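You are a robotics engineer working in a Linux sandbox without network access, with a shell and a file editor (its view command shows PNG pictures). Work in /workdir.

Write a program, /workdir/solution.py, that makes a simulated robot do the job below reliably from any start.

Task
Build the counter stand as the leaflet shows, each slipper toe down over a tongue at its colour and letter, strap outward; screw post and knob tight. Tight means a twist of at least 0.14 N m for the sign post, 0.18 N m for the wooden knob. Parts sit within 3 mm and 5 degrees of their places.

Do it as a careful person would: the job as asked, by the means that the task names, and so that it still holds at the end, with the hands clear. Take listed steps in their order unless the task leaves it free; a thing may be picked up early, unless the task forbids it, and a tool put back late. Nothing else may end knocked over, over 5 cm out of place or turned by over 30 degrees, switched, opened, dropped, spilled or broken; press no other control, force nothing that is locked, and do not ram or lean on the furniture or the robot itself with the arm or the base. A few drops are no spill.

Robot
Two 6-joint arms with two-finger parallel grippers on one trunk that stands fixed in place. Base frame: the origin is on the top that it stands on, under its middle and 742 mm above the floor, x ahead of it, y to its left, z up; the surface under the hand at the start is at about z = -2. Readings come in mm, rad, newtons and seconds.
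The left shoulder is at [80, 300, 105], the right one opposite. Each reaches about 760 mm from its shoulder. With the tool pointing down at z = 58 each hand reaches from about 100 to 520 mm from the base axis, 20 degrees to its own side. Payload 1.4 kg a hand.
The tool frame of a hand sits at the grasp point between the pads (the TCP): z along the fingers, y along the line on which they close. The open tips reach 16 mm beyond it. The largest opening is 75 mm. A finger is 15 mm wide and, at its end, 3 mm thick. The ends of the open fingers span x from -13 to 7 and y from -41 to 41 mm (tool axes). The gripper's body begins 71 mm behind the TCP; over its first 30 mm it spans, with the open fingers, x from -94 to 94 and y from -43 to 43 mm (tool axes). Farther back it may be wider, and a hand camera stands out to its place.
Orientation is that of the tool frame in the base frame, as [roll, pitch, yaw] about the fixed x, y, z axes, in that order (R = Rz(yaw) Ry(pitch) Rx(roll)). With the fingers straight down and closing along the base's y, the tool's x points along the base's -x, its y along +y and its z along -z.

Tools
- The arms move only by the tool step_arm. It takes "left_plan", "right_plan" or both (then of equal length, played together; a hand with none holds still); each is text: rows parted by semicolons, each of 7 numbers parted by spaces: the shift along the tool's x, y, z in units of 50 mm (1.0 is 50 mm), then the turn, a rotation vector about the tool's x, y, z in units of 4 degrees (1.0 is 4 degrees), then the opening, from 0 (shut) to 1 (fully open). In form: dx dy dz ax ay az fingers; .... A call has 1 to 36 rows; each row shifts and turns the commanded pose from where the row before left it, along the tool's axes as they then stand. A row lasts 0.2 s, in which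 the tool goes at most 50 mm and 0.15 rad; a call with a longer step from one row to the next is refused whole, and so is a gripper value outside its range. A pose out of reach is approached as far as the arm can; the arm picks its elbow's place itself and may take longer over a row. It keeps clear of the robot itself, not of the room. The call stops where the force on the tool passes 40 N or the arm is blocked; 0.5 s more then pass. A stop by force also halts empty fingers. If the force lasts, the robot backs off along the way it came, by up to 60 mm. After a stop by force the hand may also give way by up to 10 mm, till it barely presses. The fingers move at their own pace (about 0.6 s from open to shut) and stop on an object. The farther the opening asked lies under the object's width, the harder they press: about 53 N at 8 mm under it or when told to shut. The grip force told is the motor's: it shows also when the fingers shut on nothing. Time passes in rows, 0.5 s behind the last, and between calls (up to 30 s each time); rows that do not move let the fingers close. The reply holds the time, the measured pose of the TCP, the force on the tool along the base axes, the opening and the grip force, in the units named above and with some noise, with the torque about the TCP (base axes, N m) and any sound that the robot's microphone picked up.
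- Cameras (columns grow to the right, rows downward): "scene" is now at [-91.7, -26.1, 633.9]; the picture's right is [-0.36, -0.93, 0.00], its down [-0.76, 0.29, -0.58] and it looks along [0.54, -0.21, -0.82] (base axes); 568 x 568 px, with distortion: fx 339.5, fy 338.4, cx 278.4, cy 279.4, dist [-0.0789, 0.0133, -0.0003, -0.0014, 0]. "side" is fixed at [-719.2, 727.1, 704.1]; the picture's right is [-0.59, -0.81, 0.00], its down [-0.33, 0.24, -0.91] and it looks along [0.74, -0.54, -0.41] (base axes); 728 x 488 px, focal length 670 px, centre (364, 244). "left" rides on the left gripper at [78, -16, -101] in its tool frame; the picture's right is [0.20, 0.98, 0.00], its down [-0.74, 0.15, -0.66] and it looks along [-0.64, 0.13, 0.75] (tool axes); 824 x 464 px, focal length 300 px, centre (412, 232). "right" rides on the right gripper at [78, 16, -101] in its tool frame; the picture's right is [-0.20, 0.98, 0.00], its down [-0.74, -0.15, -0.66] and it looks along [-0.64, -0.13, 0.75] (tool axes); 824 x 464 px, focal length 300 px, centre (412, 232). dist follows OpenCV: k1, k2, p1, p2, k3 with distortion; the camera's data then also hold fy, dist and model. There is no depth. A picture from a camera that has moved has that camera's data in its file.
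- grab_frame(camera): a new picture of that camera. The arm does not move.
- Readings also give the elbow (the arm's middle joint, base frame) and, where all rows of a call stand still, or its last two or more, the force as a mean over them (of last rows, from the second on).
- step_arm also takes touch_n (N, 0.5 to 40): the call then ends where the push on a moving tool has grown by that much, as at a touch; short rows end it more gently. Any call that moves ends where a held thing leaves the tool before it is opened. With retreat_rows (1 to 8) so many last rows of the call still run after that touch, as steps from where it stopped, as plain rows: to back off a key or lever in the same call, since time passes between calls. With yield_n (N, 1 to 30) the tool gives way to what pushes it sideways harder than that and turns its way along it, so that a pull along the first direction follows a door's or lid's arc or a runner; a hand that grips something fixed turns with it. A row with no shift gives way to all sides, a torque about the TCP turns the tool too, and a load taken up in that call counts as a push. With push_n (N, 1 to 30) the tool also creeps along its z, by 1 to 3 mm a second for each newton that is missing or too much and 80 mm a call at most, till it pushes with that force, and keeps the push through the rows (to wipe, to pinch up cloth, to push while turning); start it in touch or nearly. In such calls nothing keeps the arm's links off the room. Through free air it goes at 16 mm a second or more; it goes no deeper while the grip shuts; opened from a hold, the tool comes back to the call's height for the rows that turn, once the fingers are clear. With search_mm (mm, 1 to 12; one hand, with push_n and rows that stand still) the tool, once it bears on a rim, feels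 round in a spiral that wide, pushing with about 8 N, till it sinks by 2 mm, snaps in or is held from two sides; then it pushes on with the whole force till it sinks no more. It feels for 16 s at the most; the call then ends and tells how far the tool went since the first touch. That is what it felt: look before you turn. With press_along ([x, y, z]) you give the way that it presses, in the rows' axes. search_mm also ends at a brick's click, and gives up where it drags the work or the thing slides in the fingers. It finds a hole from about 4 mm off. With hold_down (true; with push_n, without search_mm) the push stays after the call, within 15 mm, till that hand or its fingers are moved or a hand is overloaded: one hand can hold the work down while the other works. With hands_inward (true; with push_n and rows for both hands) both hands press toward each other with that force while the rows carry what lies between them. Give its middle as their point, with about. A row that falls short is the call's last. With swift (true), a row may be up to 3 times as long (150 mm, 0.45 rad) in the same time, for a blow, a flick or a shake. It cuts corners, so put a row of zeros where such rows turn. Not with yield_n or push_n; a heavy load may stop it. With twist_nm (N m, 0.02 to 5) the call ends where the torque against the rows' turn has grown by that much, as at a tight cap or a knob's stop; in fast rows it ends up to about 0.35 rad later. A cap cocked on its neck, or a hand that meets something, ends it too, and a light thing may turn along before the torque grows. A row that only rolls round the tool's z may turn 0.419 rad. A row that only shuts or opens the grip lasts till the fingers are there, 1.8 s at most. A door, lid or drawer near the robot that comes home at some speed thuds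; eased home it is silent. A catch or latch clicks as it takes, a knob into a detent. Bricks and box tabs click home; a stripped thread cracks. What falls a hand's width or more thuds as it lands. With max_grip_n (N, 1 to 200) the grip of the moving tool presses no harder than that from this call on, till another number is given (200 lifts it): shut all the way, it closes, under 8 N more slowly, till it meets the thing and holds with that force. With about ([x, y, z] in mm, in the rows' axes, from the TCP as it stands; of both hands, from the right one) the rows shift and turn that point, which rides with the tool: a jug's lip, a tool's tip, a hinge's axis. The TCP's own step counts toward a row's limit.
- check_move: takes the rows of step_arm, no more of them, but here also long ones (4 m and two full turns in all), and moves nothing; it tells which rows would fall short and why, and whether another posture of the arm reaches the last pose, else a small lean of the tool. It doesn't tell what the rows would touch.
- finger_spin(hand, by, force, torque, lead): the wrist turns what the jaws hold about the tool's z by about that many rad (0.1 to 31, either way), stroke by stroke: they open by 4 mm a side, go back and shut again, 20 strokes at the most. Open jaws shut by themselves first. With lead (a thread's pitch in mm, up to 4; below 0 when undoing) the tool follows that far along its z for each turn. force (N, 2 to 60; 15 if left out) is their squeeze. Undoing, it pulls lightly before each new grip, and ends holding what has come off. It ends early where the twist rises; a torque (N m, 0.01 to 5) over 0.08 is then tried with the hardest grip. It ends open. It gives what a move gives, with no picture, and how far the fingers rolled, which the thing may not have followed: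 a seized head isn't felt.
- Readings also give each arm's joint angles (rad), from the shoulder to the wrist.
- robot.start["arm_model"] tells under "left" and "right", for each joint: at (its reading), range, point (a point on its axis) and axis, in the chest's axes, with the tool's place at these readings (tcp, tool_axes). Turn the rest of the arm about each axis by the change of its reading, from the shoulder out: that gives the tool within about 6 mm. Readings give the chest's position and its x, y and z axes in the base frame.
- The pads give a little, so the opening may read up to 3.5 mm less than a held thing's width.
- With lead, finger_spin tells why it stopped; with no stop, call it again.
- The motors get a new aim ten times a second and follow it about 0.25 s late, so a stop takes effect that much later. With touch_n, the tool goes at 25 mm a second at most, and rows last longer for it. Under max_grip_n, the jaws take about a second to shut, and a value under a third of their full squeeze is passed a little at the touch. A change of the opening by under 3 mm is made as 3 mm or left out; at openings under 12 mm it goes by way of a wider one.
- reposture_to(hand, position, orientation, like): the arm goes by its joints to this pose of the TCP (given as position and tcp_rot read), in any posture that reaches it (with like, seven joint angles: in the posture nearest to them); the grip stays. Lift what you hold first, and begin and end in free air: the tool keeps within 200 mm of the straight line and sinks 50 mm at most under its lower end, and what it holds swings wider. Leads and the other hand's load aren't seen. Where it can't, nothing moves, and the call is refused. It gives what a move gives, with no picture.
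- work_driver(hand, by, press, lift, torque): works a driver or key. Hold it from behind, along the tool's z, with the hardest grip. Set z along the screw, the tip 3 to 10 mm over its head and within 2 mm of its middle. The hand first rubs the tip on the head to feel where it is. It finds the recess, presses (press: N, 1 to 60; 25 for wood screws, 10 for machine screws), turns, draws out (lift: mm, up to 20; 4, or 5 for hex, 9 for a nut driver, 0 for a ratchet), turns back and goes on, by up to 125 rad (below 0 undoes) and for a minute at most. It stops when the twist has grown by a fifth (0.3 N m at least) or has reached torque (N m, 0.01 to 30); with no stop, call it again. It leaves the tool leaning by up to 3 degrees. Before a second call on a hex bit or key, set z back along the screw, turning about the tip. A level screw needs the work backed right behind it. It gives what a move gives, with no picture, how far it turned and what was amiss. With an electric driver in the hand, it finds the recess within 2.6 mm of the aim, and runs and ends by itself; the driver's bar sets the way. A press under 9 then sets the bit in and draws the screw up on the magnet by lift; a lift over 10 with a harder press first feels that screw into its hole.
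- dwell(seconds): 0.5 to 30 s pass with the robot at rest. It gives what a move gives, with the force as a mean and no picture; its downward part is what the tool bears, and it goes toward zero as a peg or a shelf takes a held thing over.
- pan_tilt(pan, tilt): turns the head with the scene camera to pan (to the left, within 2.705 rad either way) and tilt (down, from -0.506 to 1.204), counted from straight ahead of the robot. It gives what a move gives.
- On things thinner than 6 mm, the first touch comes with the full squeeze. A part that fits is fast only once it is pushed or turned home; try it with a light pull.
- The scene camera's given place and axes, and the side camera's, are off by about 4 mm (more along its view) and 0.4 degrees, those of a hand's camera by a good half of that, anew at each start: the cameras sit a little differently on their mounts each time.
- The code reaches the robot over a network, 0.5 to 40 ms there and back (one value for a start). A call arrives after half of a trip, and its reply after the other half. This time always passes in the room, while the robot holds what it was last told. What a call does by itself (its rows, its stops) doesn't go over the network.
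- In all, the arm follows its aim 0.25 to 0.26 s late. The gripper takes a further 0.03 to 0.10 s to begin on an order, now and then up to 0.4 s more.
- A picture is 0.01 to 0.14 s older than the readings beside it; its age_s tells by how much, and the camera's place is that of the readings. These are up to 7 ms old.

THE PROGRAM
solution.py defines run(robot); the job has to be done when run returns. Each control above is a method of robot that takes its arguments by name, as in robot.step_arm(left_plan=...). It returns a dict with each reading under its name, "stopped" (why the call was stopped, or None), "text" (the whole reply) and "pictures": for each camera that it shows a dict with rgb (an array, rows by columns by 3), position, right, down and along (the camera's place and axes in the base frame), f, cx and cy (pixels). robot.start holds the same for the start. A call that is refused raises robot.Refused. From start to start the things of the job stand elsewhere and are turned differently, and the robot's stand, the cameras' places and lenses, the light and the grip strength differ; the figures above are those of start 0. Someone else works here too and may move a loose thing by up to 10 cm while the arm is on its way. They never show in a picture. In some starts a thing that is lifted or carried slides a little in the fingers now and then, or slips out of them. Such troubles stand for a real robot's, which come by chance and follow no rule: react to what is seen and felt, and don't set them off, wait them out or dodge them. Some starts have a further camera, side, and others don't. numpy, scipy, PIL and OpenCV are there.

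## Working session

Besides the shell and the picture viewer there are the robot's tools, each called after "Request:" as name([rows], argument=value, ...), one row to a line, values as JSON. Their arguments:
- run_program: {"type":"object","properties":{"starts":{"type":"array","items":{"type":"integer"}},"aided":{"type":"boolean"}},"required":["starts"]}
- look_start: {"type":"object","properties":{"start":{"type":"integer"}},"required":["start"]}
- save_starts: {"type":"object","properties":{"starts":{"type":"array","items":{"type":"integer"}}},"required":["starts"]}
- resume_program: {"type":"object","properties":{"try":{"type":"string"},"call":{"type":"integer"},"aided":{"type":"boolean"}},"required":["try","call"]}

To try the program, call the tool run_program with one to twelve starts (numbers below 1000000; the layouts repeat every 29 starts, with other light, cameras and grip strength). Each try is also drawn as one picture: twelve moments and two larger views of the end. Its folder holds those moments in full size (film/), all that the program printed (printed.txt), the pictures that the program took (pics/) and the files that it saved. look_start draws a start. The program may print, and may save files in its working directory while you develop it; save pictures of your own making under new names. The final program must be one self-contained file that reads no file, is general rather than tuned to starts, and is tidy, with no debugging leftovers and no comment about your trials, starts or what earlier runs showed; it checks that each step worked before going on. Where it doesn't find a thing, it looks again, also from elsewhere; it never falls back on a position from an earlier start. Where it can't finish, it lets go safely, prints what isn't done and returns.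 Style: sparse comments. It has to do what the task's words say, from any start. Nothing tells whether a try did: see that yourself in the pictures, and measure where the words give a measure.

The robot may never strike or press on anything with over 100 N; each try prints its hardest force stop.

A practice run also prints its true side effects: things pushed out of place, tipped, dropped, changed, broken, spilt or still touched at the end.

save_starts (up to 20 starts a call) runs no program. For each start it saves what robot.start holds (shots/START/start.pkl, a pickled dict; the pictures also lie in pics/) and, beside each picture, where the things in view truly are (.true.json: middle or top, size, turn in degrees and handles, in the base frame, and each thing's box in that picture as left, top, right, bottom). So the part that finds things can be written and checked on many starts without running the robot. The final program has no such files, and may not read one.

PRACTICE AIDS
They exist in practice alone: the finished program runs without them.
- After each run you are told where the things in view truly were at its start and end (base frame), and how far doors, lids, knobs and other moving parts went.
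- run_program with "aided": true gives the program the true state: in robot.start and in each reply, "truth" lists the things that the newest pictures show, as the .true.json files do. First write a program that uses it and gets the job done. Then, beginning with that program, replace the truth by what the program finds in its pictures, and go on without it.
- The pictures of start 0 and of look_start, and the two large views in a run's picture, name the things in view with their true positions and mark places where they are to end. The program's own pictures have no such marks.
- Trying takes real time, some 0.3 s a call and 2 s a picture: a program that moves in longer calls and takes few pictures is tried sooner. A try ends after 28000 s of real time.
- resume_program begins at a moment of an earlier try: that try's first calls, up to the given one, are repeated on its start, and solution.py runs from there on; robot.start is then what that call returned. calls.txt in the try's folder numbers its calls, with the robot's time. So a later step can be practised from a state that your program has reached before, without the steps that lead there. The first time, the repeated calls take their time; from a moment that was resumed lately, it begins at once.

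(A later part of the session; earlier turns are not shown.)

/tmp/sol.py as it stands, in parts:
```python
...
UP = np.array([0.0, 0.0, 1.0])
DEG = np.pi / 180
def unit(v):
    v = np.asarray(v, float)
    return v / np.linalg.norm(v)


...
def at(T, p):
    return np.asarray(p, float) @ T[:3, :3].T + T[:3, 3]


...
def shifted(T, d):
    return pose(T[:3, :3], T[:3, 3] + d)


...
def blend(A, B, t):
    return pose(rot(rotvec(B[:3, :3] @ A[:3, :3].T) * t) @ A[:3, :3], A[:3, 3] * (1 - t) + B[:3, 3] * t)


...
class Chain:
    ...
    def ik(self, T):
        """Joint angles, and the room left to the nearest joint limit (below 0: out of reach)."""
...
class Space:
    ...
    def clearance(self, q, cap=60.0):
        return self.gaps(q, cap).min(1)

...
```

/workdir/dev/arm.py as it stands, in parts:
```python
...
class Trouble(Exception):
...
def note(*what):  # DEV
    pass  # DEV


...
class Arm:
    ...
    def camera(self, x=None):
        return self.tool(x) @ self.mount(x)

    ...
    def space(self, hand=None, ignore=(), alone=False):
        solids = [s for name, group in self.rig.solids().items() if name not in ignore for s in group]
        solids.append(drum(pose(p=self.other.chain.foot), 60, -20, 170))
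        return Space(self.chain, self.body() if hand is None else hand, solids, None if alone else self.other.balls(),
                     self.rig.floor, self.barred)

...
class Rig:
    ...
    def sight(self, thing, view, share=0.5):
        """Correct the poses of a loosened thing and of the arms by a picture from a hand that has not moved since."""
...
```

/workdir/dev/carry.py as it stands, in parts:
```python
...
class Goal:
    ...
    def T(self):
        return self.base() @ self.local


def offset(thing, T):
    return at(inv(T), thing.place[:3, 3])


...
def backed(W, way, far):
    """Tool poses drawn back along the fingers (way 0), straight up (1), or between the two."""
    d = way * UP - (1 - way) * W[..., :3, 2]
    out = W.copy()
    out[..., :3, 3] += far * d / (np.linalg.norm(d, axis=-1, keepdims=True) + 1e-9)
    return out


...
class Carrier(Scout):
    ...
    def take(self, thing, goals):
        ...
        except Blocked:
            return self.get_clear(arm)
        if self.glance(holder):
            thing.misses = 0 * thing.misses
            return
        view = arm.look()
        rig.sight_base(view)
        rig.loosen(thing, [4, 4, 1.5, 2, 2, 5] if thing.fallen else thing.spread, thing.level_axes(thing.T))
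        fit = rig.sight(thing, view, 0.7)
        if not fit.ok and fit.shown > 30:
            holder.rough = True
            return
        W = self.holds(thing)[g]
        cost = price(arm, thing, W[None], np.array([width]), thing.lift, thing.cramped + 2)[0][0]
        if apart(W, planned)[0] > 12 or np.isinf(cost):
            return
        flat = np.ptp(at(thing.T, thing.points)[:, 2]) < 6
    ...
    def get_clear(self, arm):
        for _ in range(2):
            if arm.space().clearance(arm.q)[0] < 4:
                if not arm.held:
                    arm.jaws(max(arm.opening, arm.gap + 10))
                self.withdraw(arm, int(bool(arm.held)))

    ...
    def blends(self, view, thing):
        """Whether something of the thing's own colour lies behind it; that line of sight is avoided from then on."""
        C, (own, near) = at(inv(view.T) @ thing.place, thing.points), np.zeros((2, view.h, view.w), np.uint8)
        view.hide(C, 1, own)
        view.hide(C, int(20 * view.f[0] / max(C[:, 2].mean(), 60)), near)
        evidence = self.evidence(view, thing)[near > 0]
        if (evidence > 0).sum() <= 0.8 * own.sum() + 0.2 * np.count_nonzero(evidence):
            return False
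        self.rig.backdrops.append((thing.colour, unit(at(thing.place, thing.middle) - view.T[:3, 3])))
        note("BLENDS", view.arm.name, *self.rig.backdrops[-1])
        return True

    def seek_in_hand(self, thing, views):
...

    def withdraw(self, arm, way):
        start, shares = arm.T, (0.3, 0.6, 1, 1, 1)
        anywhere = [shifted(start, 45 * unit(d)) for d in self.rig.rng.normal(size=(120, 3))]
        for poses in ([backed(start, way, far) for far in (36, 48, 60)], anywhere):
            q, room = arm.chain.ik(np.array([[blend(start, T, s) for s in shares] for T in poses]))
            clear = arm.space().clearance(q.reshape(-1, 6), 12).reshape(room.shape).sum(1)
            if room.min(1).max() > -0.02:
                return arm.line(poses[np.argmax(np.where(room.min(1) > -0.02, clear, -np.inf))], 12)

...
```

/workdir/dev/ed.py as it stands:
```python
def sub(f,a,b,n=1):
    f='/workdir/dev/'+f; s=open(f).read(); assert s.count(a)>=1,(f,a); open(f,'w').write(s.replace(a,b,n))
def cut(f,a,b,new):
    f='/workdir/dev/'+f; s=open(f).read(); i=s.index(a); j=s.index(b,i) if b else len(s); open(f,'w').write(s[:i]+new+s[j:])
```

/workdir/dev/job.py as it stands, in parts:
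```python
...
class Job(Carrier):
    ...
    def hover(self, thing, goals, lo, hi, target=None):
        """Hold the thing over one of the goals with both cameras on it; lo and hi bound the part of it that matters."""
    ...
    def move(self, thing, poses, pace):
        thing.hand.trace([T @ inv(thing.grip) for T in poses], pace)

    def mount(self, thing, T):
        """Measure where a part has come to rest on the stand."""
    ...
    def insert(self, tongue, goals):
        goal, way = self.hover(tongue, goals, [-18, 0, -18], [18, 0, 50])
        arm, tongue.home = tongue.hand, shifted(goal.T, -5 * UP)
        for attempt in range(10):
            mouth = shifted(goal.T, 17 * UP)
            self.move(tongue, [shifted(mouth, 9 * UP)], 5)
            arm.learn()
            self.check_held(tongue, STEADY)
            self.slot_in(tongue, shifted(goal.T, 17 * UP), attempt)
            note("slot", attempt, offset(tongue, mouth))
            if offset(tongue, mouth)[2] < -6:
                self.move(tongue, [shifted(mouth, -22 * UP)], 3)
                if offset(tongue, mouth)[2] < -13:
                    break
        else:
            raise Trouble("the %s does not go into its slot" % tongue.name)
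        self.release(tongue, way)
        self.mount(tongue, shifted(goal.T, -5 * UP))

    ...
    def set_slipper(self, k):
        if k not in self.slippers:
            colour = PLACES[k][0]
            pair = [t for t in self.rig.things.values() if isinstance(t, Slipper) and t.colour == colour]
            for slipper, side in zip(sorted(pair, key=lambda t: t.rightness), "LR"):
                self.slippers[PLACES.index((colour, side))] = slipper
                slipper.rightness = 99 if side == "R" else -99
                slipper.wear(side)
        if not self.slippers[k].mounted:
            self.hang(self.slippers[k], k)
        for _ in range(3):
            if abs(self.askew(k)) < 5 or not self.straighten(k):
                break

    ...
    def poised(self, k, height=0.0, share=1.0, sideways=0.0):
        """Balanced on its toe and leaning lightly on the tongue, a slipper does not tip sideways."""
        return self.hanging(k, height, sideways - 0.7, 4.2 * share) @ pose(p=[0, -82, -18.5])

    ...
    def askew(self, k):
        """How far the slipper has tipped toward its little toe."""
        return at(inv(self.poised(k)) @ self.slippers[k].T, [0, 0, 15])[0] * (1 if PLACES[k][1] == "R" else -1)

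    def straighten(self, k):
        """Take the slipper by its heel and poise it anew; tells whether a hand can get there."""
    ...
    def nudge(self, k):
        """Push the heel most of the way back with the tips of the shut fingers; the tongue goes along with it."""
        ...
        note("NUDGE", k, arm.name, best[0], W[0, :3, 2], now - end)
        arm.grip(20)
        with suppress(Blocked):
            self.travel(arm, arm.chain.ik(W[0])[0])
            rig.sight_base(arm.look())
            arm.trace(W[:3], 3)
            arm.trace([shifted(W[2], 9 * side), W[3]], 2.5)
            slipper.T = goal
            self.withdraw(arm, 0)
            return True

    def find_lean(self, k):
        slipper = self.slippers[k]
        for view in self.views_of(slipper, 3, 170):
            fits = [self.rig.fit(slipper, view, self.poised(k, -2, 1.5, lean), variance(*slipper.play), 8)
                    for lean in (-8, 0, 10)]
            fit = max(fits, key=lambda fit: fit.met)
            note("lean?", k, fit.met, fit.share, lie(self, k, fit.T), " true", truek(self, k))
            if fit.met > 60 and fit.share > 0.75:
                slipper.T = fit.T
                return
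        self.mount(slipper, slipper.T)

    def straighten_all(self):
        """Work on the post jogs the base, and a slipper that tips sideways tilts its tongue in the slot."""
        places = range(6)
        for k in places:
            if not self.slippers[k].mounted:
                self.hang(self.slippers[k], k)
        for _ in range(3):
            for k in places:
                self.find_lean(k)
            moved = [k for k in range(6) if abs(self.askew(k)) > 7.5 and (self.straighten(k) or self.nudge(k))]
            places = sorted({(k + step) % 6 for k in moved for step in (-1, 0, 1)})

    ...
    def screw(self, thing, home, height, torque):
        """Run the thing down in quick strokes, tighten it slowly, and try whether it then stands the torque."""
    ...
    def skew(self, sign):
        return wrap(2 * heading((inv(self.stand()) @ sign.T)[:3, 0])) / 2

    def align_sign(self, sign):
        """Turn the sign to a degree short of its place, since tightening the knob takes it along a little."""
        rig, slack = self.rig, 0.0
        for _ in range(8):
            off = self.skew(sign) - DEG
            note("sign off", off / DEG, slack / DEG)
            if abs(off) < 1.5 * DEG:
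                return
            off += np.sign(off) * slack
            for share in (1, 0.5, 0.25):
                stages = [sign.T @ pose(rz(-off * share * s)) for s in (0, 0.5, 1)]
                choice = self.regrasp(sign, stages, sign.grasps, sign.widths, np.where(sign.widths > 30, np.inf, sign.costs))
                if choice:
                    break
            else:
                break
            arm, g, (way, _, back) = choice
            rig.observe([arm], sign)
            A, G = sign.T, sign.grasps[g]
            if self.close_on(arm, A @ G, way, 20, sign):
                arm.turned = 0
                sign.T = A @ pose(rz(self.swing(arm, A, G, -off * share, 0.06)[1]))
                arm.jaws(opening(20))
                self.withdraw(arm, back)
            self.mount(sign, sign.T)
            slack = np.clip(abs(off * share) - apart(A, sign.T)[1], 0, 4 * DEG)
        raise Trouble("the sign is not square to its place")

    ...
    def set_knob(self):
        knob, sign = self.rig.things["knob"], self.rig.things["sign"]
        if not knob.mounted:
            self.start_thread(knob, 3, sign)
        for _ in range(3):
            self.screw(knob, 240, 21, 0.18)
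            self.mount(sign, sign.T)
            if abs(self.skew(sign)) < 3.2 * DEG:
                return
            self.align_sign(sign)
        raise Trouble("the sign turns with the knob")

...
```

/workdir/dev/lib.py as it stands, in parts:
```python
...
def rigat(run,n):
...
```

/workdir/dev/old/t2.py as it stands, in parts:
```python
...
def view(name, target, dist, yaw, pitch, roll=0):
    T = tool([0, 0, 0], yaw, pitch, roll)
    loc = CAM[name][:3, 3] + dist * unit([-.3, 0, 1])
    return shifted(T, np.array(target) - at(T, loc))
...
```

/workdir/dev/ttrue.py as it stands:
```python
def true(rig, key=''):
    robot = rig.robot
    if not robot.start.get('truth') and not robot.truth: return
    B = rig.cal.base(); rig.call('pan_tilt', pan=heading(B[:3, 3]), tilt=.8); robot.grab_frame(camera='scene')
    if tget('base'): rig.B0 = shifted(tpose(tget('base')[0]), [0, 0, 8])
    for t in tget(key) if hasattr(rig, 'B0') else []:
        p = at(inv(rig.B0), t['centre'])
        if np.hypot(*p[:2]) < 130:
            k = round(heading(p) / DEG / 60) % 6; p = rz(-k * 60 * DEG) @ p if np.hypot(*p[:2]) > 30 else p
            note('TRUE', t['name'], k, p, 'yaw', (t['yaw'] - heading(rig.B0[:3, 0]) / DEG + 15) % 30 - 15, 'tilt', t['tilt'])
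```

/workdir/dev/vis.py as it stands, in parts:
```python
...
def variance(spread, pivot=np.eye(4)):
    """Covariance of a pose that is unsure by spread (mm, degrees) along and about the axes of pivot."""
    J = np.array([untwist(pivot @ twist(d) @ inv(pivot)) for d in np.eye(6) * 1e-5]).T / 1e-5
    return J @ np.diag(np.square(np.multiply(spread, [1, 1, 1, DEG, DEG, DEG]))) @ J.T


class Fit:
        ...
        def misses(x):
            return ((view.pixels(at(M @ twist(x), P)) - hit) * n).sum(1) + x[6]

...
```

View /workdir/v/a.jpg

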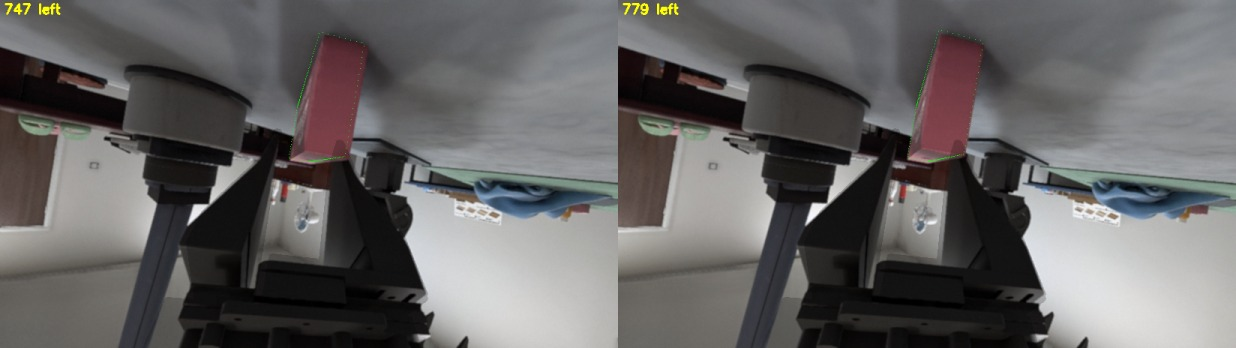

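```bash
cd /workdir/dev; cat > e.py <<'EOF'
from ed import *
sub('carry.py','''        fit = rig.sight(thing, view, 0.7)''','''        fit = rig.sight(thing, view, 0.7 if thing.misses[k, g] < 1 else 0.35)''')
sub('carry.py','''                self.withdraw(arm, int(bool(arm.held)))''','''                self.withdraw(arm)''')
cut('carry.py','''    def withdraw(self''','''            q, room = arm.chain.ik(np.array([[blend''','''    def withdraw(self, arm, way=None):
        """Back off by the planned way if there is one within reach, else by the clearest."""
        start, shares = arm.T, (0.15, 0.3, 0.6, 1, 1)
        anywhere = [shifted(start, 45 * unit(d)) for d in (-start[:3, 2], UP, *self.rig.rng.normal(size=(200, 3)))]
        for poses in [anywhere] if way is None else [[backed(start, way, far) for far in (36, 48, 60)], anywhere]:
''')
sub('job.py','''            self.withdraw(arm, 0)
            return True''','''            self.withdraw(arm)
            return True''')
sub('job.py','''    def align_sign(self, sign):
        """Turn the sign to a degree short of its place, since tightening the knob takes it along a little."""
        rig, slack = self.rig, 0.0
        for _ in range(8):
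            off = self.skew(sign) - DEG
''','''    def align_sign(self, sign, short=DEG):
        """Turn the sign to a little short of its place, since tightening the knob takes it along."""
        rig, slack = self.rig, 0.0
        for allowed in np.linspace(1.5, 3.2, 7) * DEG:
            off = self.skew(sign) - short
''')
sub('job.py','''            if abs(off) < 1.5 * DEG:''','''            if abs(off) < allowed:''')
sub('job.py','''[1], 0, 4 * DEG)''','''[1], 0, 6 * DEG)''')
cut('job.py','''        for _ in range(3):
            self.screw(knob''','''        raise Trouble("the sign turns''','''        for attempt in range(3):
            if attempt:
                self.align_sign(sign, np.clip(-0.6 * self.skew(sign), 0, 3 * DEG))
            self.screw(knob, 240, 21, 0.18)
            self.mount(sign, sign.T)
            if abs(self.skew(sign)) < (3.2 + 0.5 * attempt) * DEG:
                return
''')
sub('job.py','''self.poised(k, -2, 1.5, lean), variance(*slipper.play), 8)
                    for lean in (-8, 0, 10)]''','''self.poised(k, -2, *lean), variance(*slipper.play), 8)
                    for lean in ((1.5, -8), (1.5, 0), (1.5, 10), (-1, 0), (-3, 0))]''')
sub('job.py','''            moved = [k for k in range(6) if abs(self.askew(k)) > 7.5 and (self.straighten(k) or self.nudge(k))]
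''','''            moved = [k for k in range(6) if self.put_right(k)]
''')
sub('job.py','''    def straighten_all(self):''','''    def put_right(self, k):
        if abs(self.askew(k)) > 7.5:
            return self.straighten(k) or self.nudge(k)
        return self.slippers[k].T[2, 2] > 4 * DEG and self.straighten(k)

    def straighten_all(self):''')
sub('carry.py','''        self.rig.backdrops.append((thing.colour, unit(at(thing.place, thing.middle) - view.T[:3, 3])))
        note("BLENDS", view.arm.name, *self.rig.backdrops[-1])
        return True
''','''        self.shun(view.arm, thing)
        note("BLENDS", view.arm.name, *self.rig.backdrops[-1])
        return True

    def shun(self, arm, thing):
        self.rig.backdrops.append((thing.colour, unit(at(thing.place, thing.middle) - arm.camera()[:3, 3])))
''')
cut('job.py','''        goal, way = self.hover(tongue, goals, [-18''','''            mouth = shifted(goal.T, 17''','''        for attempt in range(10):
            if attempt % 2 == 0:
                goal, way = self.hover(tongue, goals, [-18, 0, -18], [18, 0, 50])
                arm, tongue.home = tongue.hand, shifted(goal.T, -5 * UP)
''')
sub('job.py','''            if offset(tongue, mouth)[2] < -6:
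                self.move(tongue, [shifted(mouth, -22 * UP)], 3)
                if offset(tongue, mouth)[2] < -13:
                    break
''','''            if offset(tongue, mouth)[2] < -6 and abs(offset(tongue, mouth)[0]) < 4 + attempt / 2:
                self.move(tongue, [shifted(mouth, -22 * UP)], 3)
                if offset(tongue, mouth)[2] < -13:
                    break
            arm.line(shifted(arm.T, (8 - offset(tongue, mouth)[2]) * UP), 4)
            if attempt % 2:
                self.shun(arm.other, tongue)
''')
EOF
python3 e.py; sed -n '/def insert/,/def feel/p' job.py; sed -n '/def withdraw/,/def put_down/p' carry.py; cat > q.py <<'EOF'
from lib import *
rig,job=rigat('044_start133',749); arm=rig.arms[0]; arm.gap=46
def line(T,p): 
    q=arm.chain.ik(np.array([blend(arm.T,T,s) for s in np.linspace(0,1,8)]))[0]; print(T[:3,3]-arm.T[:3,3],arm.space().clearance(q))
arm.line=line; job.withdraw(arm)
print([round(job.slippers[k].T[2,2]/DEG,1) for k in range(6)])
EOF
python3 q.py
```

```text
    def insert(self, tongue, goals):
        for attempt in range(10):
            if attempt % 2 == 0:
                goal, way = self.hover(tongue, goals, [-18, 0, -18], [18, 0, 50])
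                arm, tongue.home = tongue.hand, shifted(goal.T, -5 * UP)
            mouth = shifted(goal.T, 17 * UP)
            self.move(tongue, [shifted(mouth, 9 * UP)], 5)
            arm.learn()
            self.check_held(tongue, STEADY)
            self.slot_in(tongue, shifted(goal.T, 17 * UP), attempt)
            note("slot", attempt, offset(tongue, mouth))
            if offset(tongue, mouth)[2] < -6 and abs(offset(tongue, mouth)[0]) < 4 + attempt / 2:
                self.move(tongue, [shifted(mouth, -22 * UP)], 3)
                if offset(tongue, mouth)[2] < -13:
                    break
            arm.line(shifted(arm.T, (8 - offset(tongue, mouth)[2]) * UP), 4)
            if attempt % 2:
                self.shun(arm.other, tongue)
        else:
            raise Trouble("the %s does not go into its slot" % tongue.name)
        self.release(tongue, way)
        self.mount(tongue, shifted(goal.T, -5 * UP))

    def feel(self, thing, way, sides, attempt, within):
    def withdraw(self, arm, way=None):
        """Back off by the planned way if there is one within reach, else by the clearest."""
        start, shares = arm.T, (0.15, 0.3, 0.6, 1, 1)
        anywhere = [shifted(start, 45 * unit(d)) for d in (-start[:3, 2], UP, *self.rig.rng.normal(size=(200, 3)))]
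        for poses in [anywhere] if way is None else [[backed(start, way, far) for far in (36, 48, 60)], anywhere]:
            q, room = arm.chain.ik(np.array([[blend(start, T, s) for s in shares] for T in poses]))
            clear = arm.space().clearance(q.reshape(-1, 6), 12).reshape(room.shape).sum(1)
            if room.min(1).max() > -0.02:
                return arm.line(poses[np.argmax(np.where(room.min(1) > -0.02, clear, -np.inf))], 12)

    def put_down(self, thing, goals=None):
[ -3.92 -24.11  37.79] [ 7.61  9.96  8.62  9.83 13.07 13.84 14.87 16.9 ]
[np.float64(-5.9), np.float64(-5.5), np.float64(-6.0), np.float64(-5.9), np.float64(-5.5), np.float64(-6.3)]
```

```bash
cd /workdir; ls dev runs | head -120; cat dev/build.sh; cat dev/t15.py; cat dev/final.py
```

```text
dev:
arm.py
build.sh
carry.py
cp.py
devtools.py
e.py
ed.py
f1.py
f2.py
f3.py
f4.py
f5.py
f6.py
f7.py
fall.sh
fin.py
fin2.py
fin3.py
final.py
geo.py
job.py
job_nudge.bak
job_regrasp.bak
jog.py
kin.py
lay.py
lg.sh
lib.py
mkcp.py
models.py
mont.py
old
p1.py
p2.py
p3.py
p4.py
parts.py
plan.py
q.py
q2.py
s1.py
s2.py
s3.py
s4.py
scout.py
see.py
st.sh
t10.py
t12.py
t13.py
t14.py
t15.py
t16.py
t17.py
t18.py
t19.py
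t20.py
t21.py
tboot.py
tjog.py
tlib.py
ttrue.py
vis.py

runs:
003_start0
004_start17
005_start17
005_start4
005_start6
006_start18
006_start20
007_start18
008_start18
008_start20
009_start6
010_start18
010_start6
011_start6
012_start6
013_start6
014_start18
014_start6
015_start18
016_start18
017_start18
018_start0
018_start1
018_start2
018_start3
018_start5
018_start7
018_start8
018_start9
019_start1
019_start10
019_start20
019_start23
020_start1
020_start10
020_start20
020_start23
021_start20
022_start16
022_start21
022_start3
022_start6
023_start6
024_start10
024_start11
024_start16
024_start21
024_start26
024_start3
024_start6
025_start11
026_start18
026_start2
026_start3
cd /workdir/dev; for f in geo kin plan vis models parts see arm scout carry job; do [ -f $f.py ] && { cat $f.py; echo; echo; }; done > ../solution.py; cat devtools.py ttrue.py "$@" >> ../solution.py; echo "run = safe(run)" >> ../solution.py; python3 -m py_compile ../solution.py
def run(robot):
    rig = restore(robot) if '_CP' in globals() else Rig(robot)
    job = Job(rig); done = getattr(rig, 'done', 0); th = rig.things
    job.tongues, job.slippers = ({k: th[n] for k, n in d.items()} for d in getattr(rig, 'jobstate', ({}, {})))
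    for i, (name, step, a) in enumerate(job.steps()):
        if i < done: continue
        rig.tag, rig.done, rig.jobstate = name, i, [{k: t.name for k, t in d.items()} for d in (job.tongues, job.slippers)]
        checkpoint(rig, '%s cpu %d' % (name, time.process_time()))
        reason = job.attempt(step, a)
        if i > 5 and i != 7: true(rig, name.split()[1] if i > 13 or i == 6 else name.split()[3])
        if reason: print('STOP', name, reason); break
    job.clear_hands(); note('END'); true(rig)
import ast, re, sys
src = '\n\n\n'.join(open(f'/workdir/dev/{f}.py').read().strip('\n') for f in 'geo kin plan vis models parts see arm scout carry job'.split()) + '\n'
lines = src.split('\n'); drop = set()
for n in ast.walk(ast.parse(src)):
    if isinstance(n, ast.Expr) and isinstance(n.value, ast.Call) and getattr(n.value.func, 'id', '') == 'note':
        drop |= set(range(n.lineno - 1, n.end_lineno))
out = '\n'.join(l for i, l in enumerate(lines) if i not in drop and '# DEV' not in l)
out = re.sub(r'\n{4,}', '\n\n\n', out); out = re.sub(r'\n{3,}(    )', r'\n\n\1', out)
tree = ast.parse(out)
open(sys.argv[1] if len(sys.argv) > 1 else '/workdir/solution.py', 'w').write(out)
words = re.findall(r'\w+', out)
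for n in ast.walk(tree):
    if isinstance(n, (ast.FunctionDef, ast.ClassDef)) and words.count(n.name) < 2 and n.name != 'run': print('unused def', n.name)
    if isinstance(n, (ast.Import, ast.ImportFrom)):
        for a in n.names:
            if words.count(a.asname or a.name) < 2: print('unused import', a.name)
    if isinstance(n, ast.FunctionDef):
        st = {x.id for x in ast.walk(n) if isinstance(x, ast.Name) and isinstance(x.ctx, ast.Store)} | {a.arg for a in n.args.args}
        ld = {x.id for x in ast.walk(n) if isinstance(x, ast.Name) and isinstance(x.ctx, ast.Load)}
        if st - ld - {'_', 'self'}: print('unused local', n.name, st - ld - {'_', 'self'})
A = [x for x in ast.walk(tree) if isinstance(x, ast.Attribute)]
print('unused attrs', {x.attr for x in A if isinstance(x.ctx, ast.Store)} - {x.attr for x in A if isinstance(x.ctx, ast.Load)})
print('unused consts', {w for w in set(words) if w.isupper() and len(w) > 2 and words.count(w) < 2})
print(len(out.split('\n')), 'lines; longest', max(map(len, out.split('\n'))), '; over 130:', sum(len(l) > 130 for l in out.split('\n')))
```

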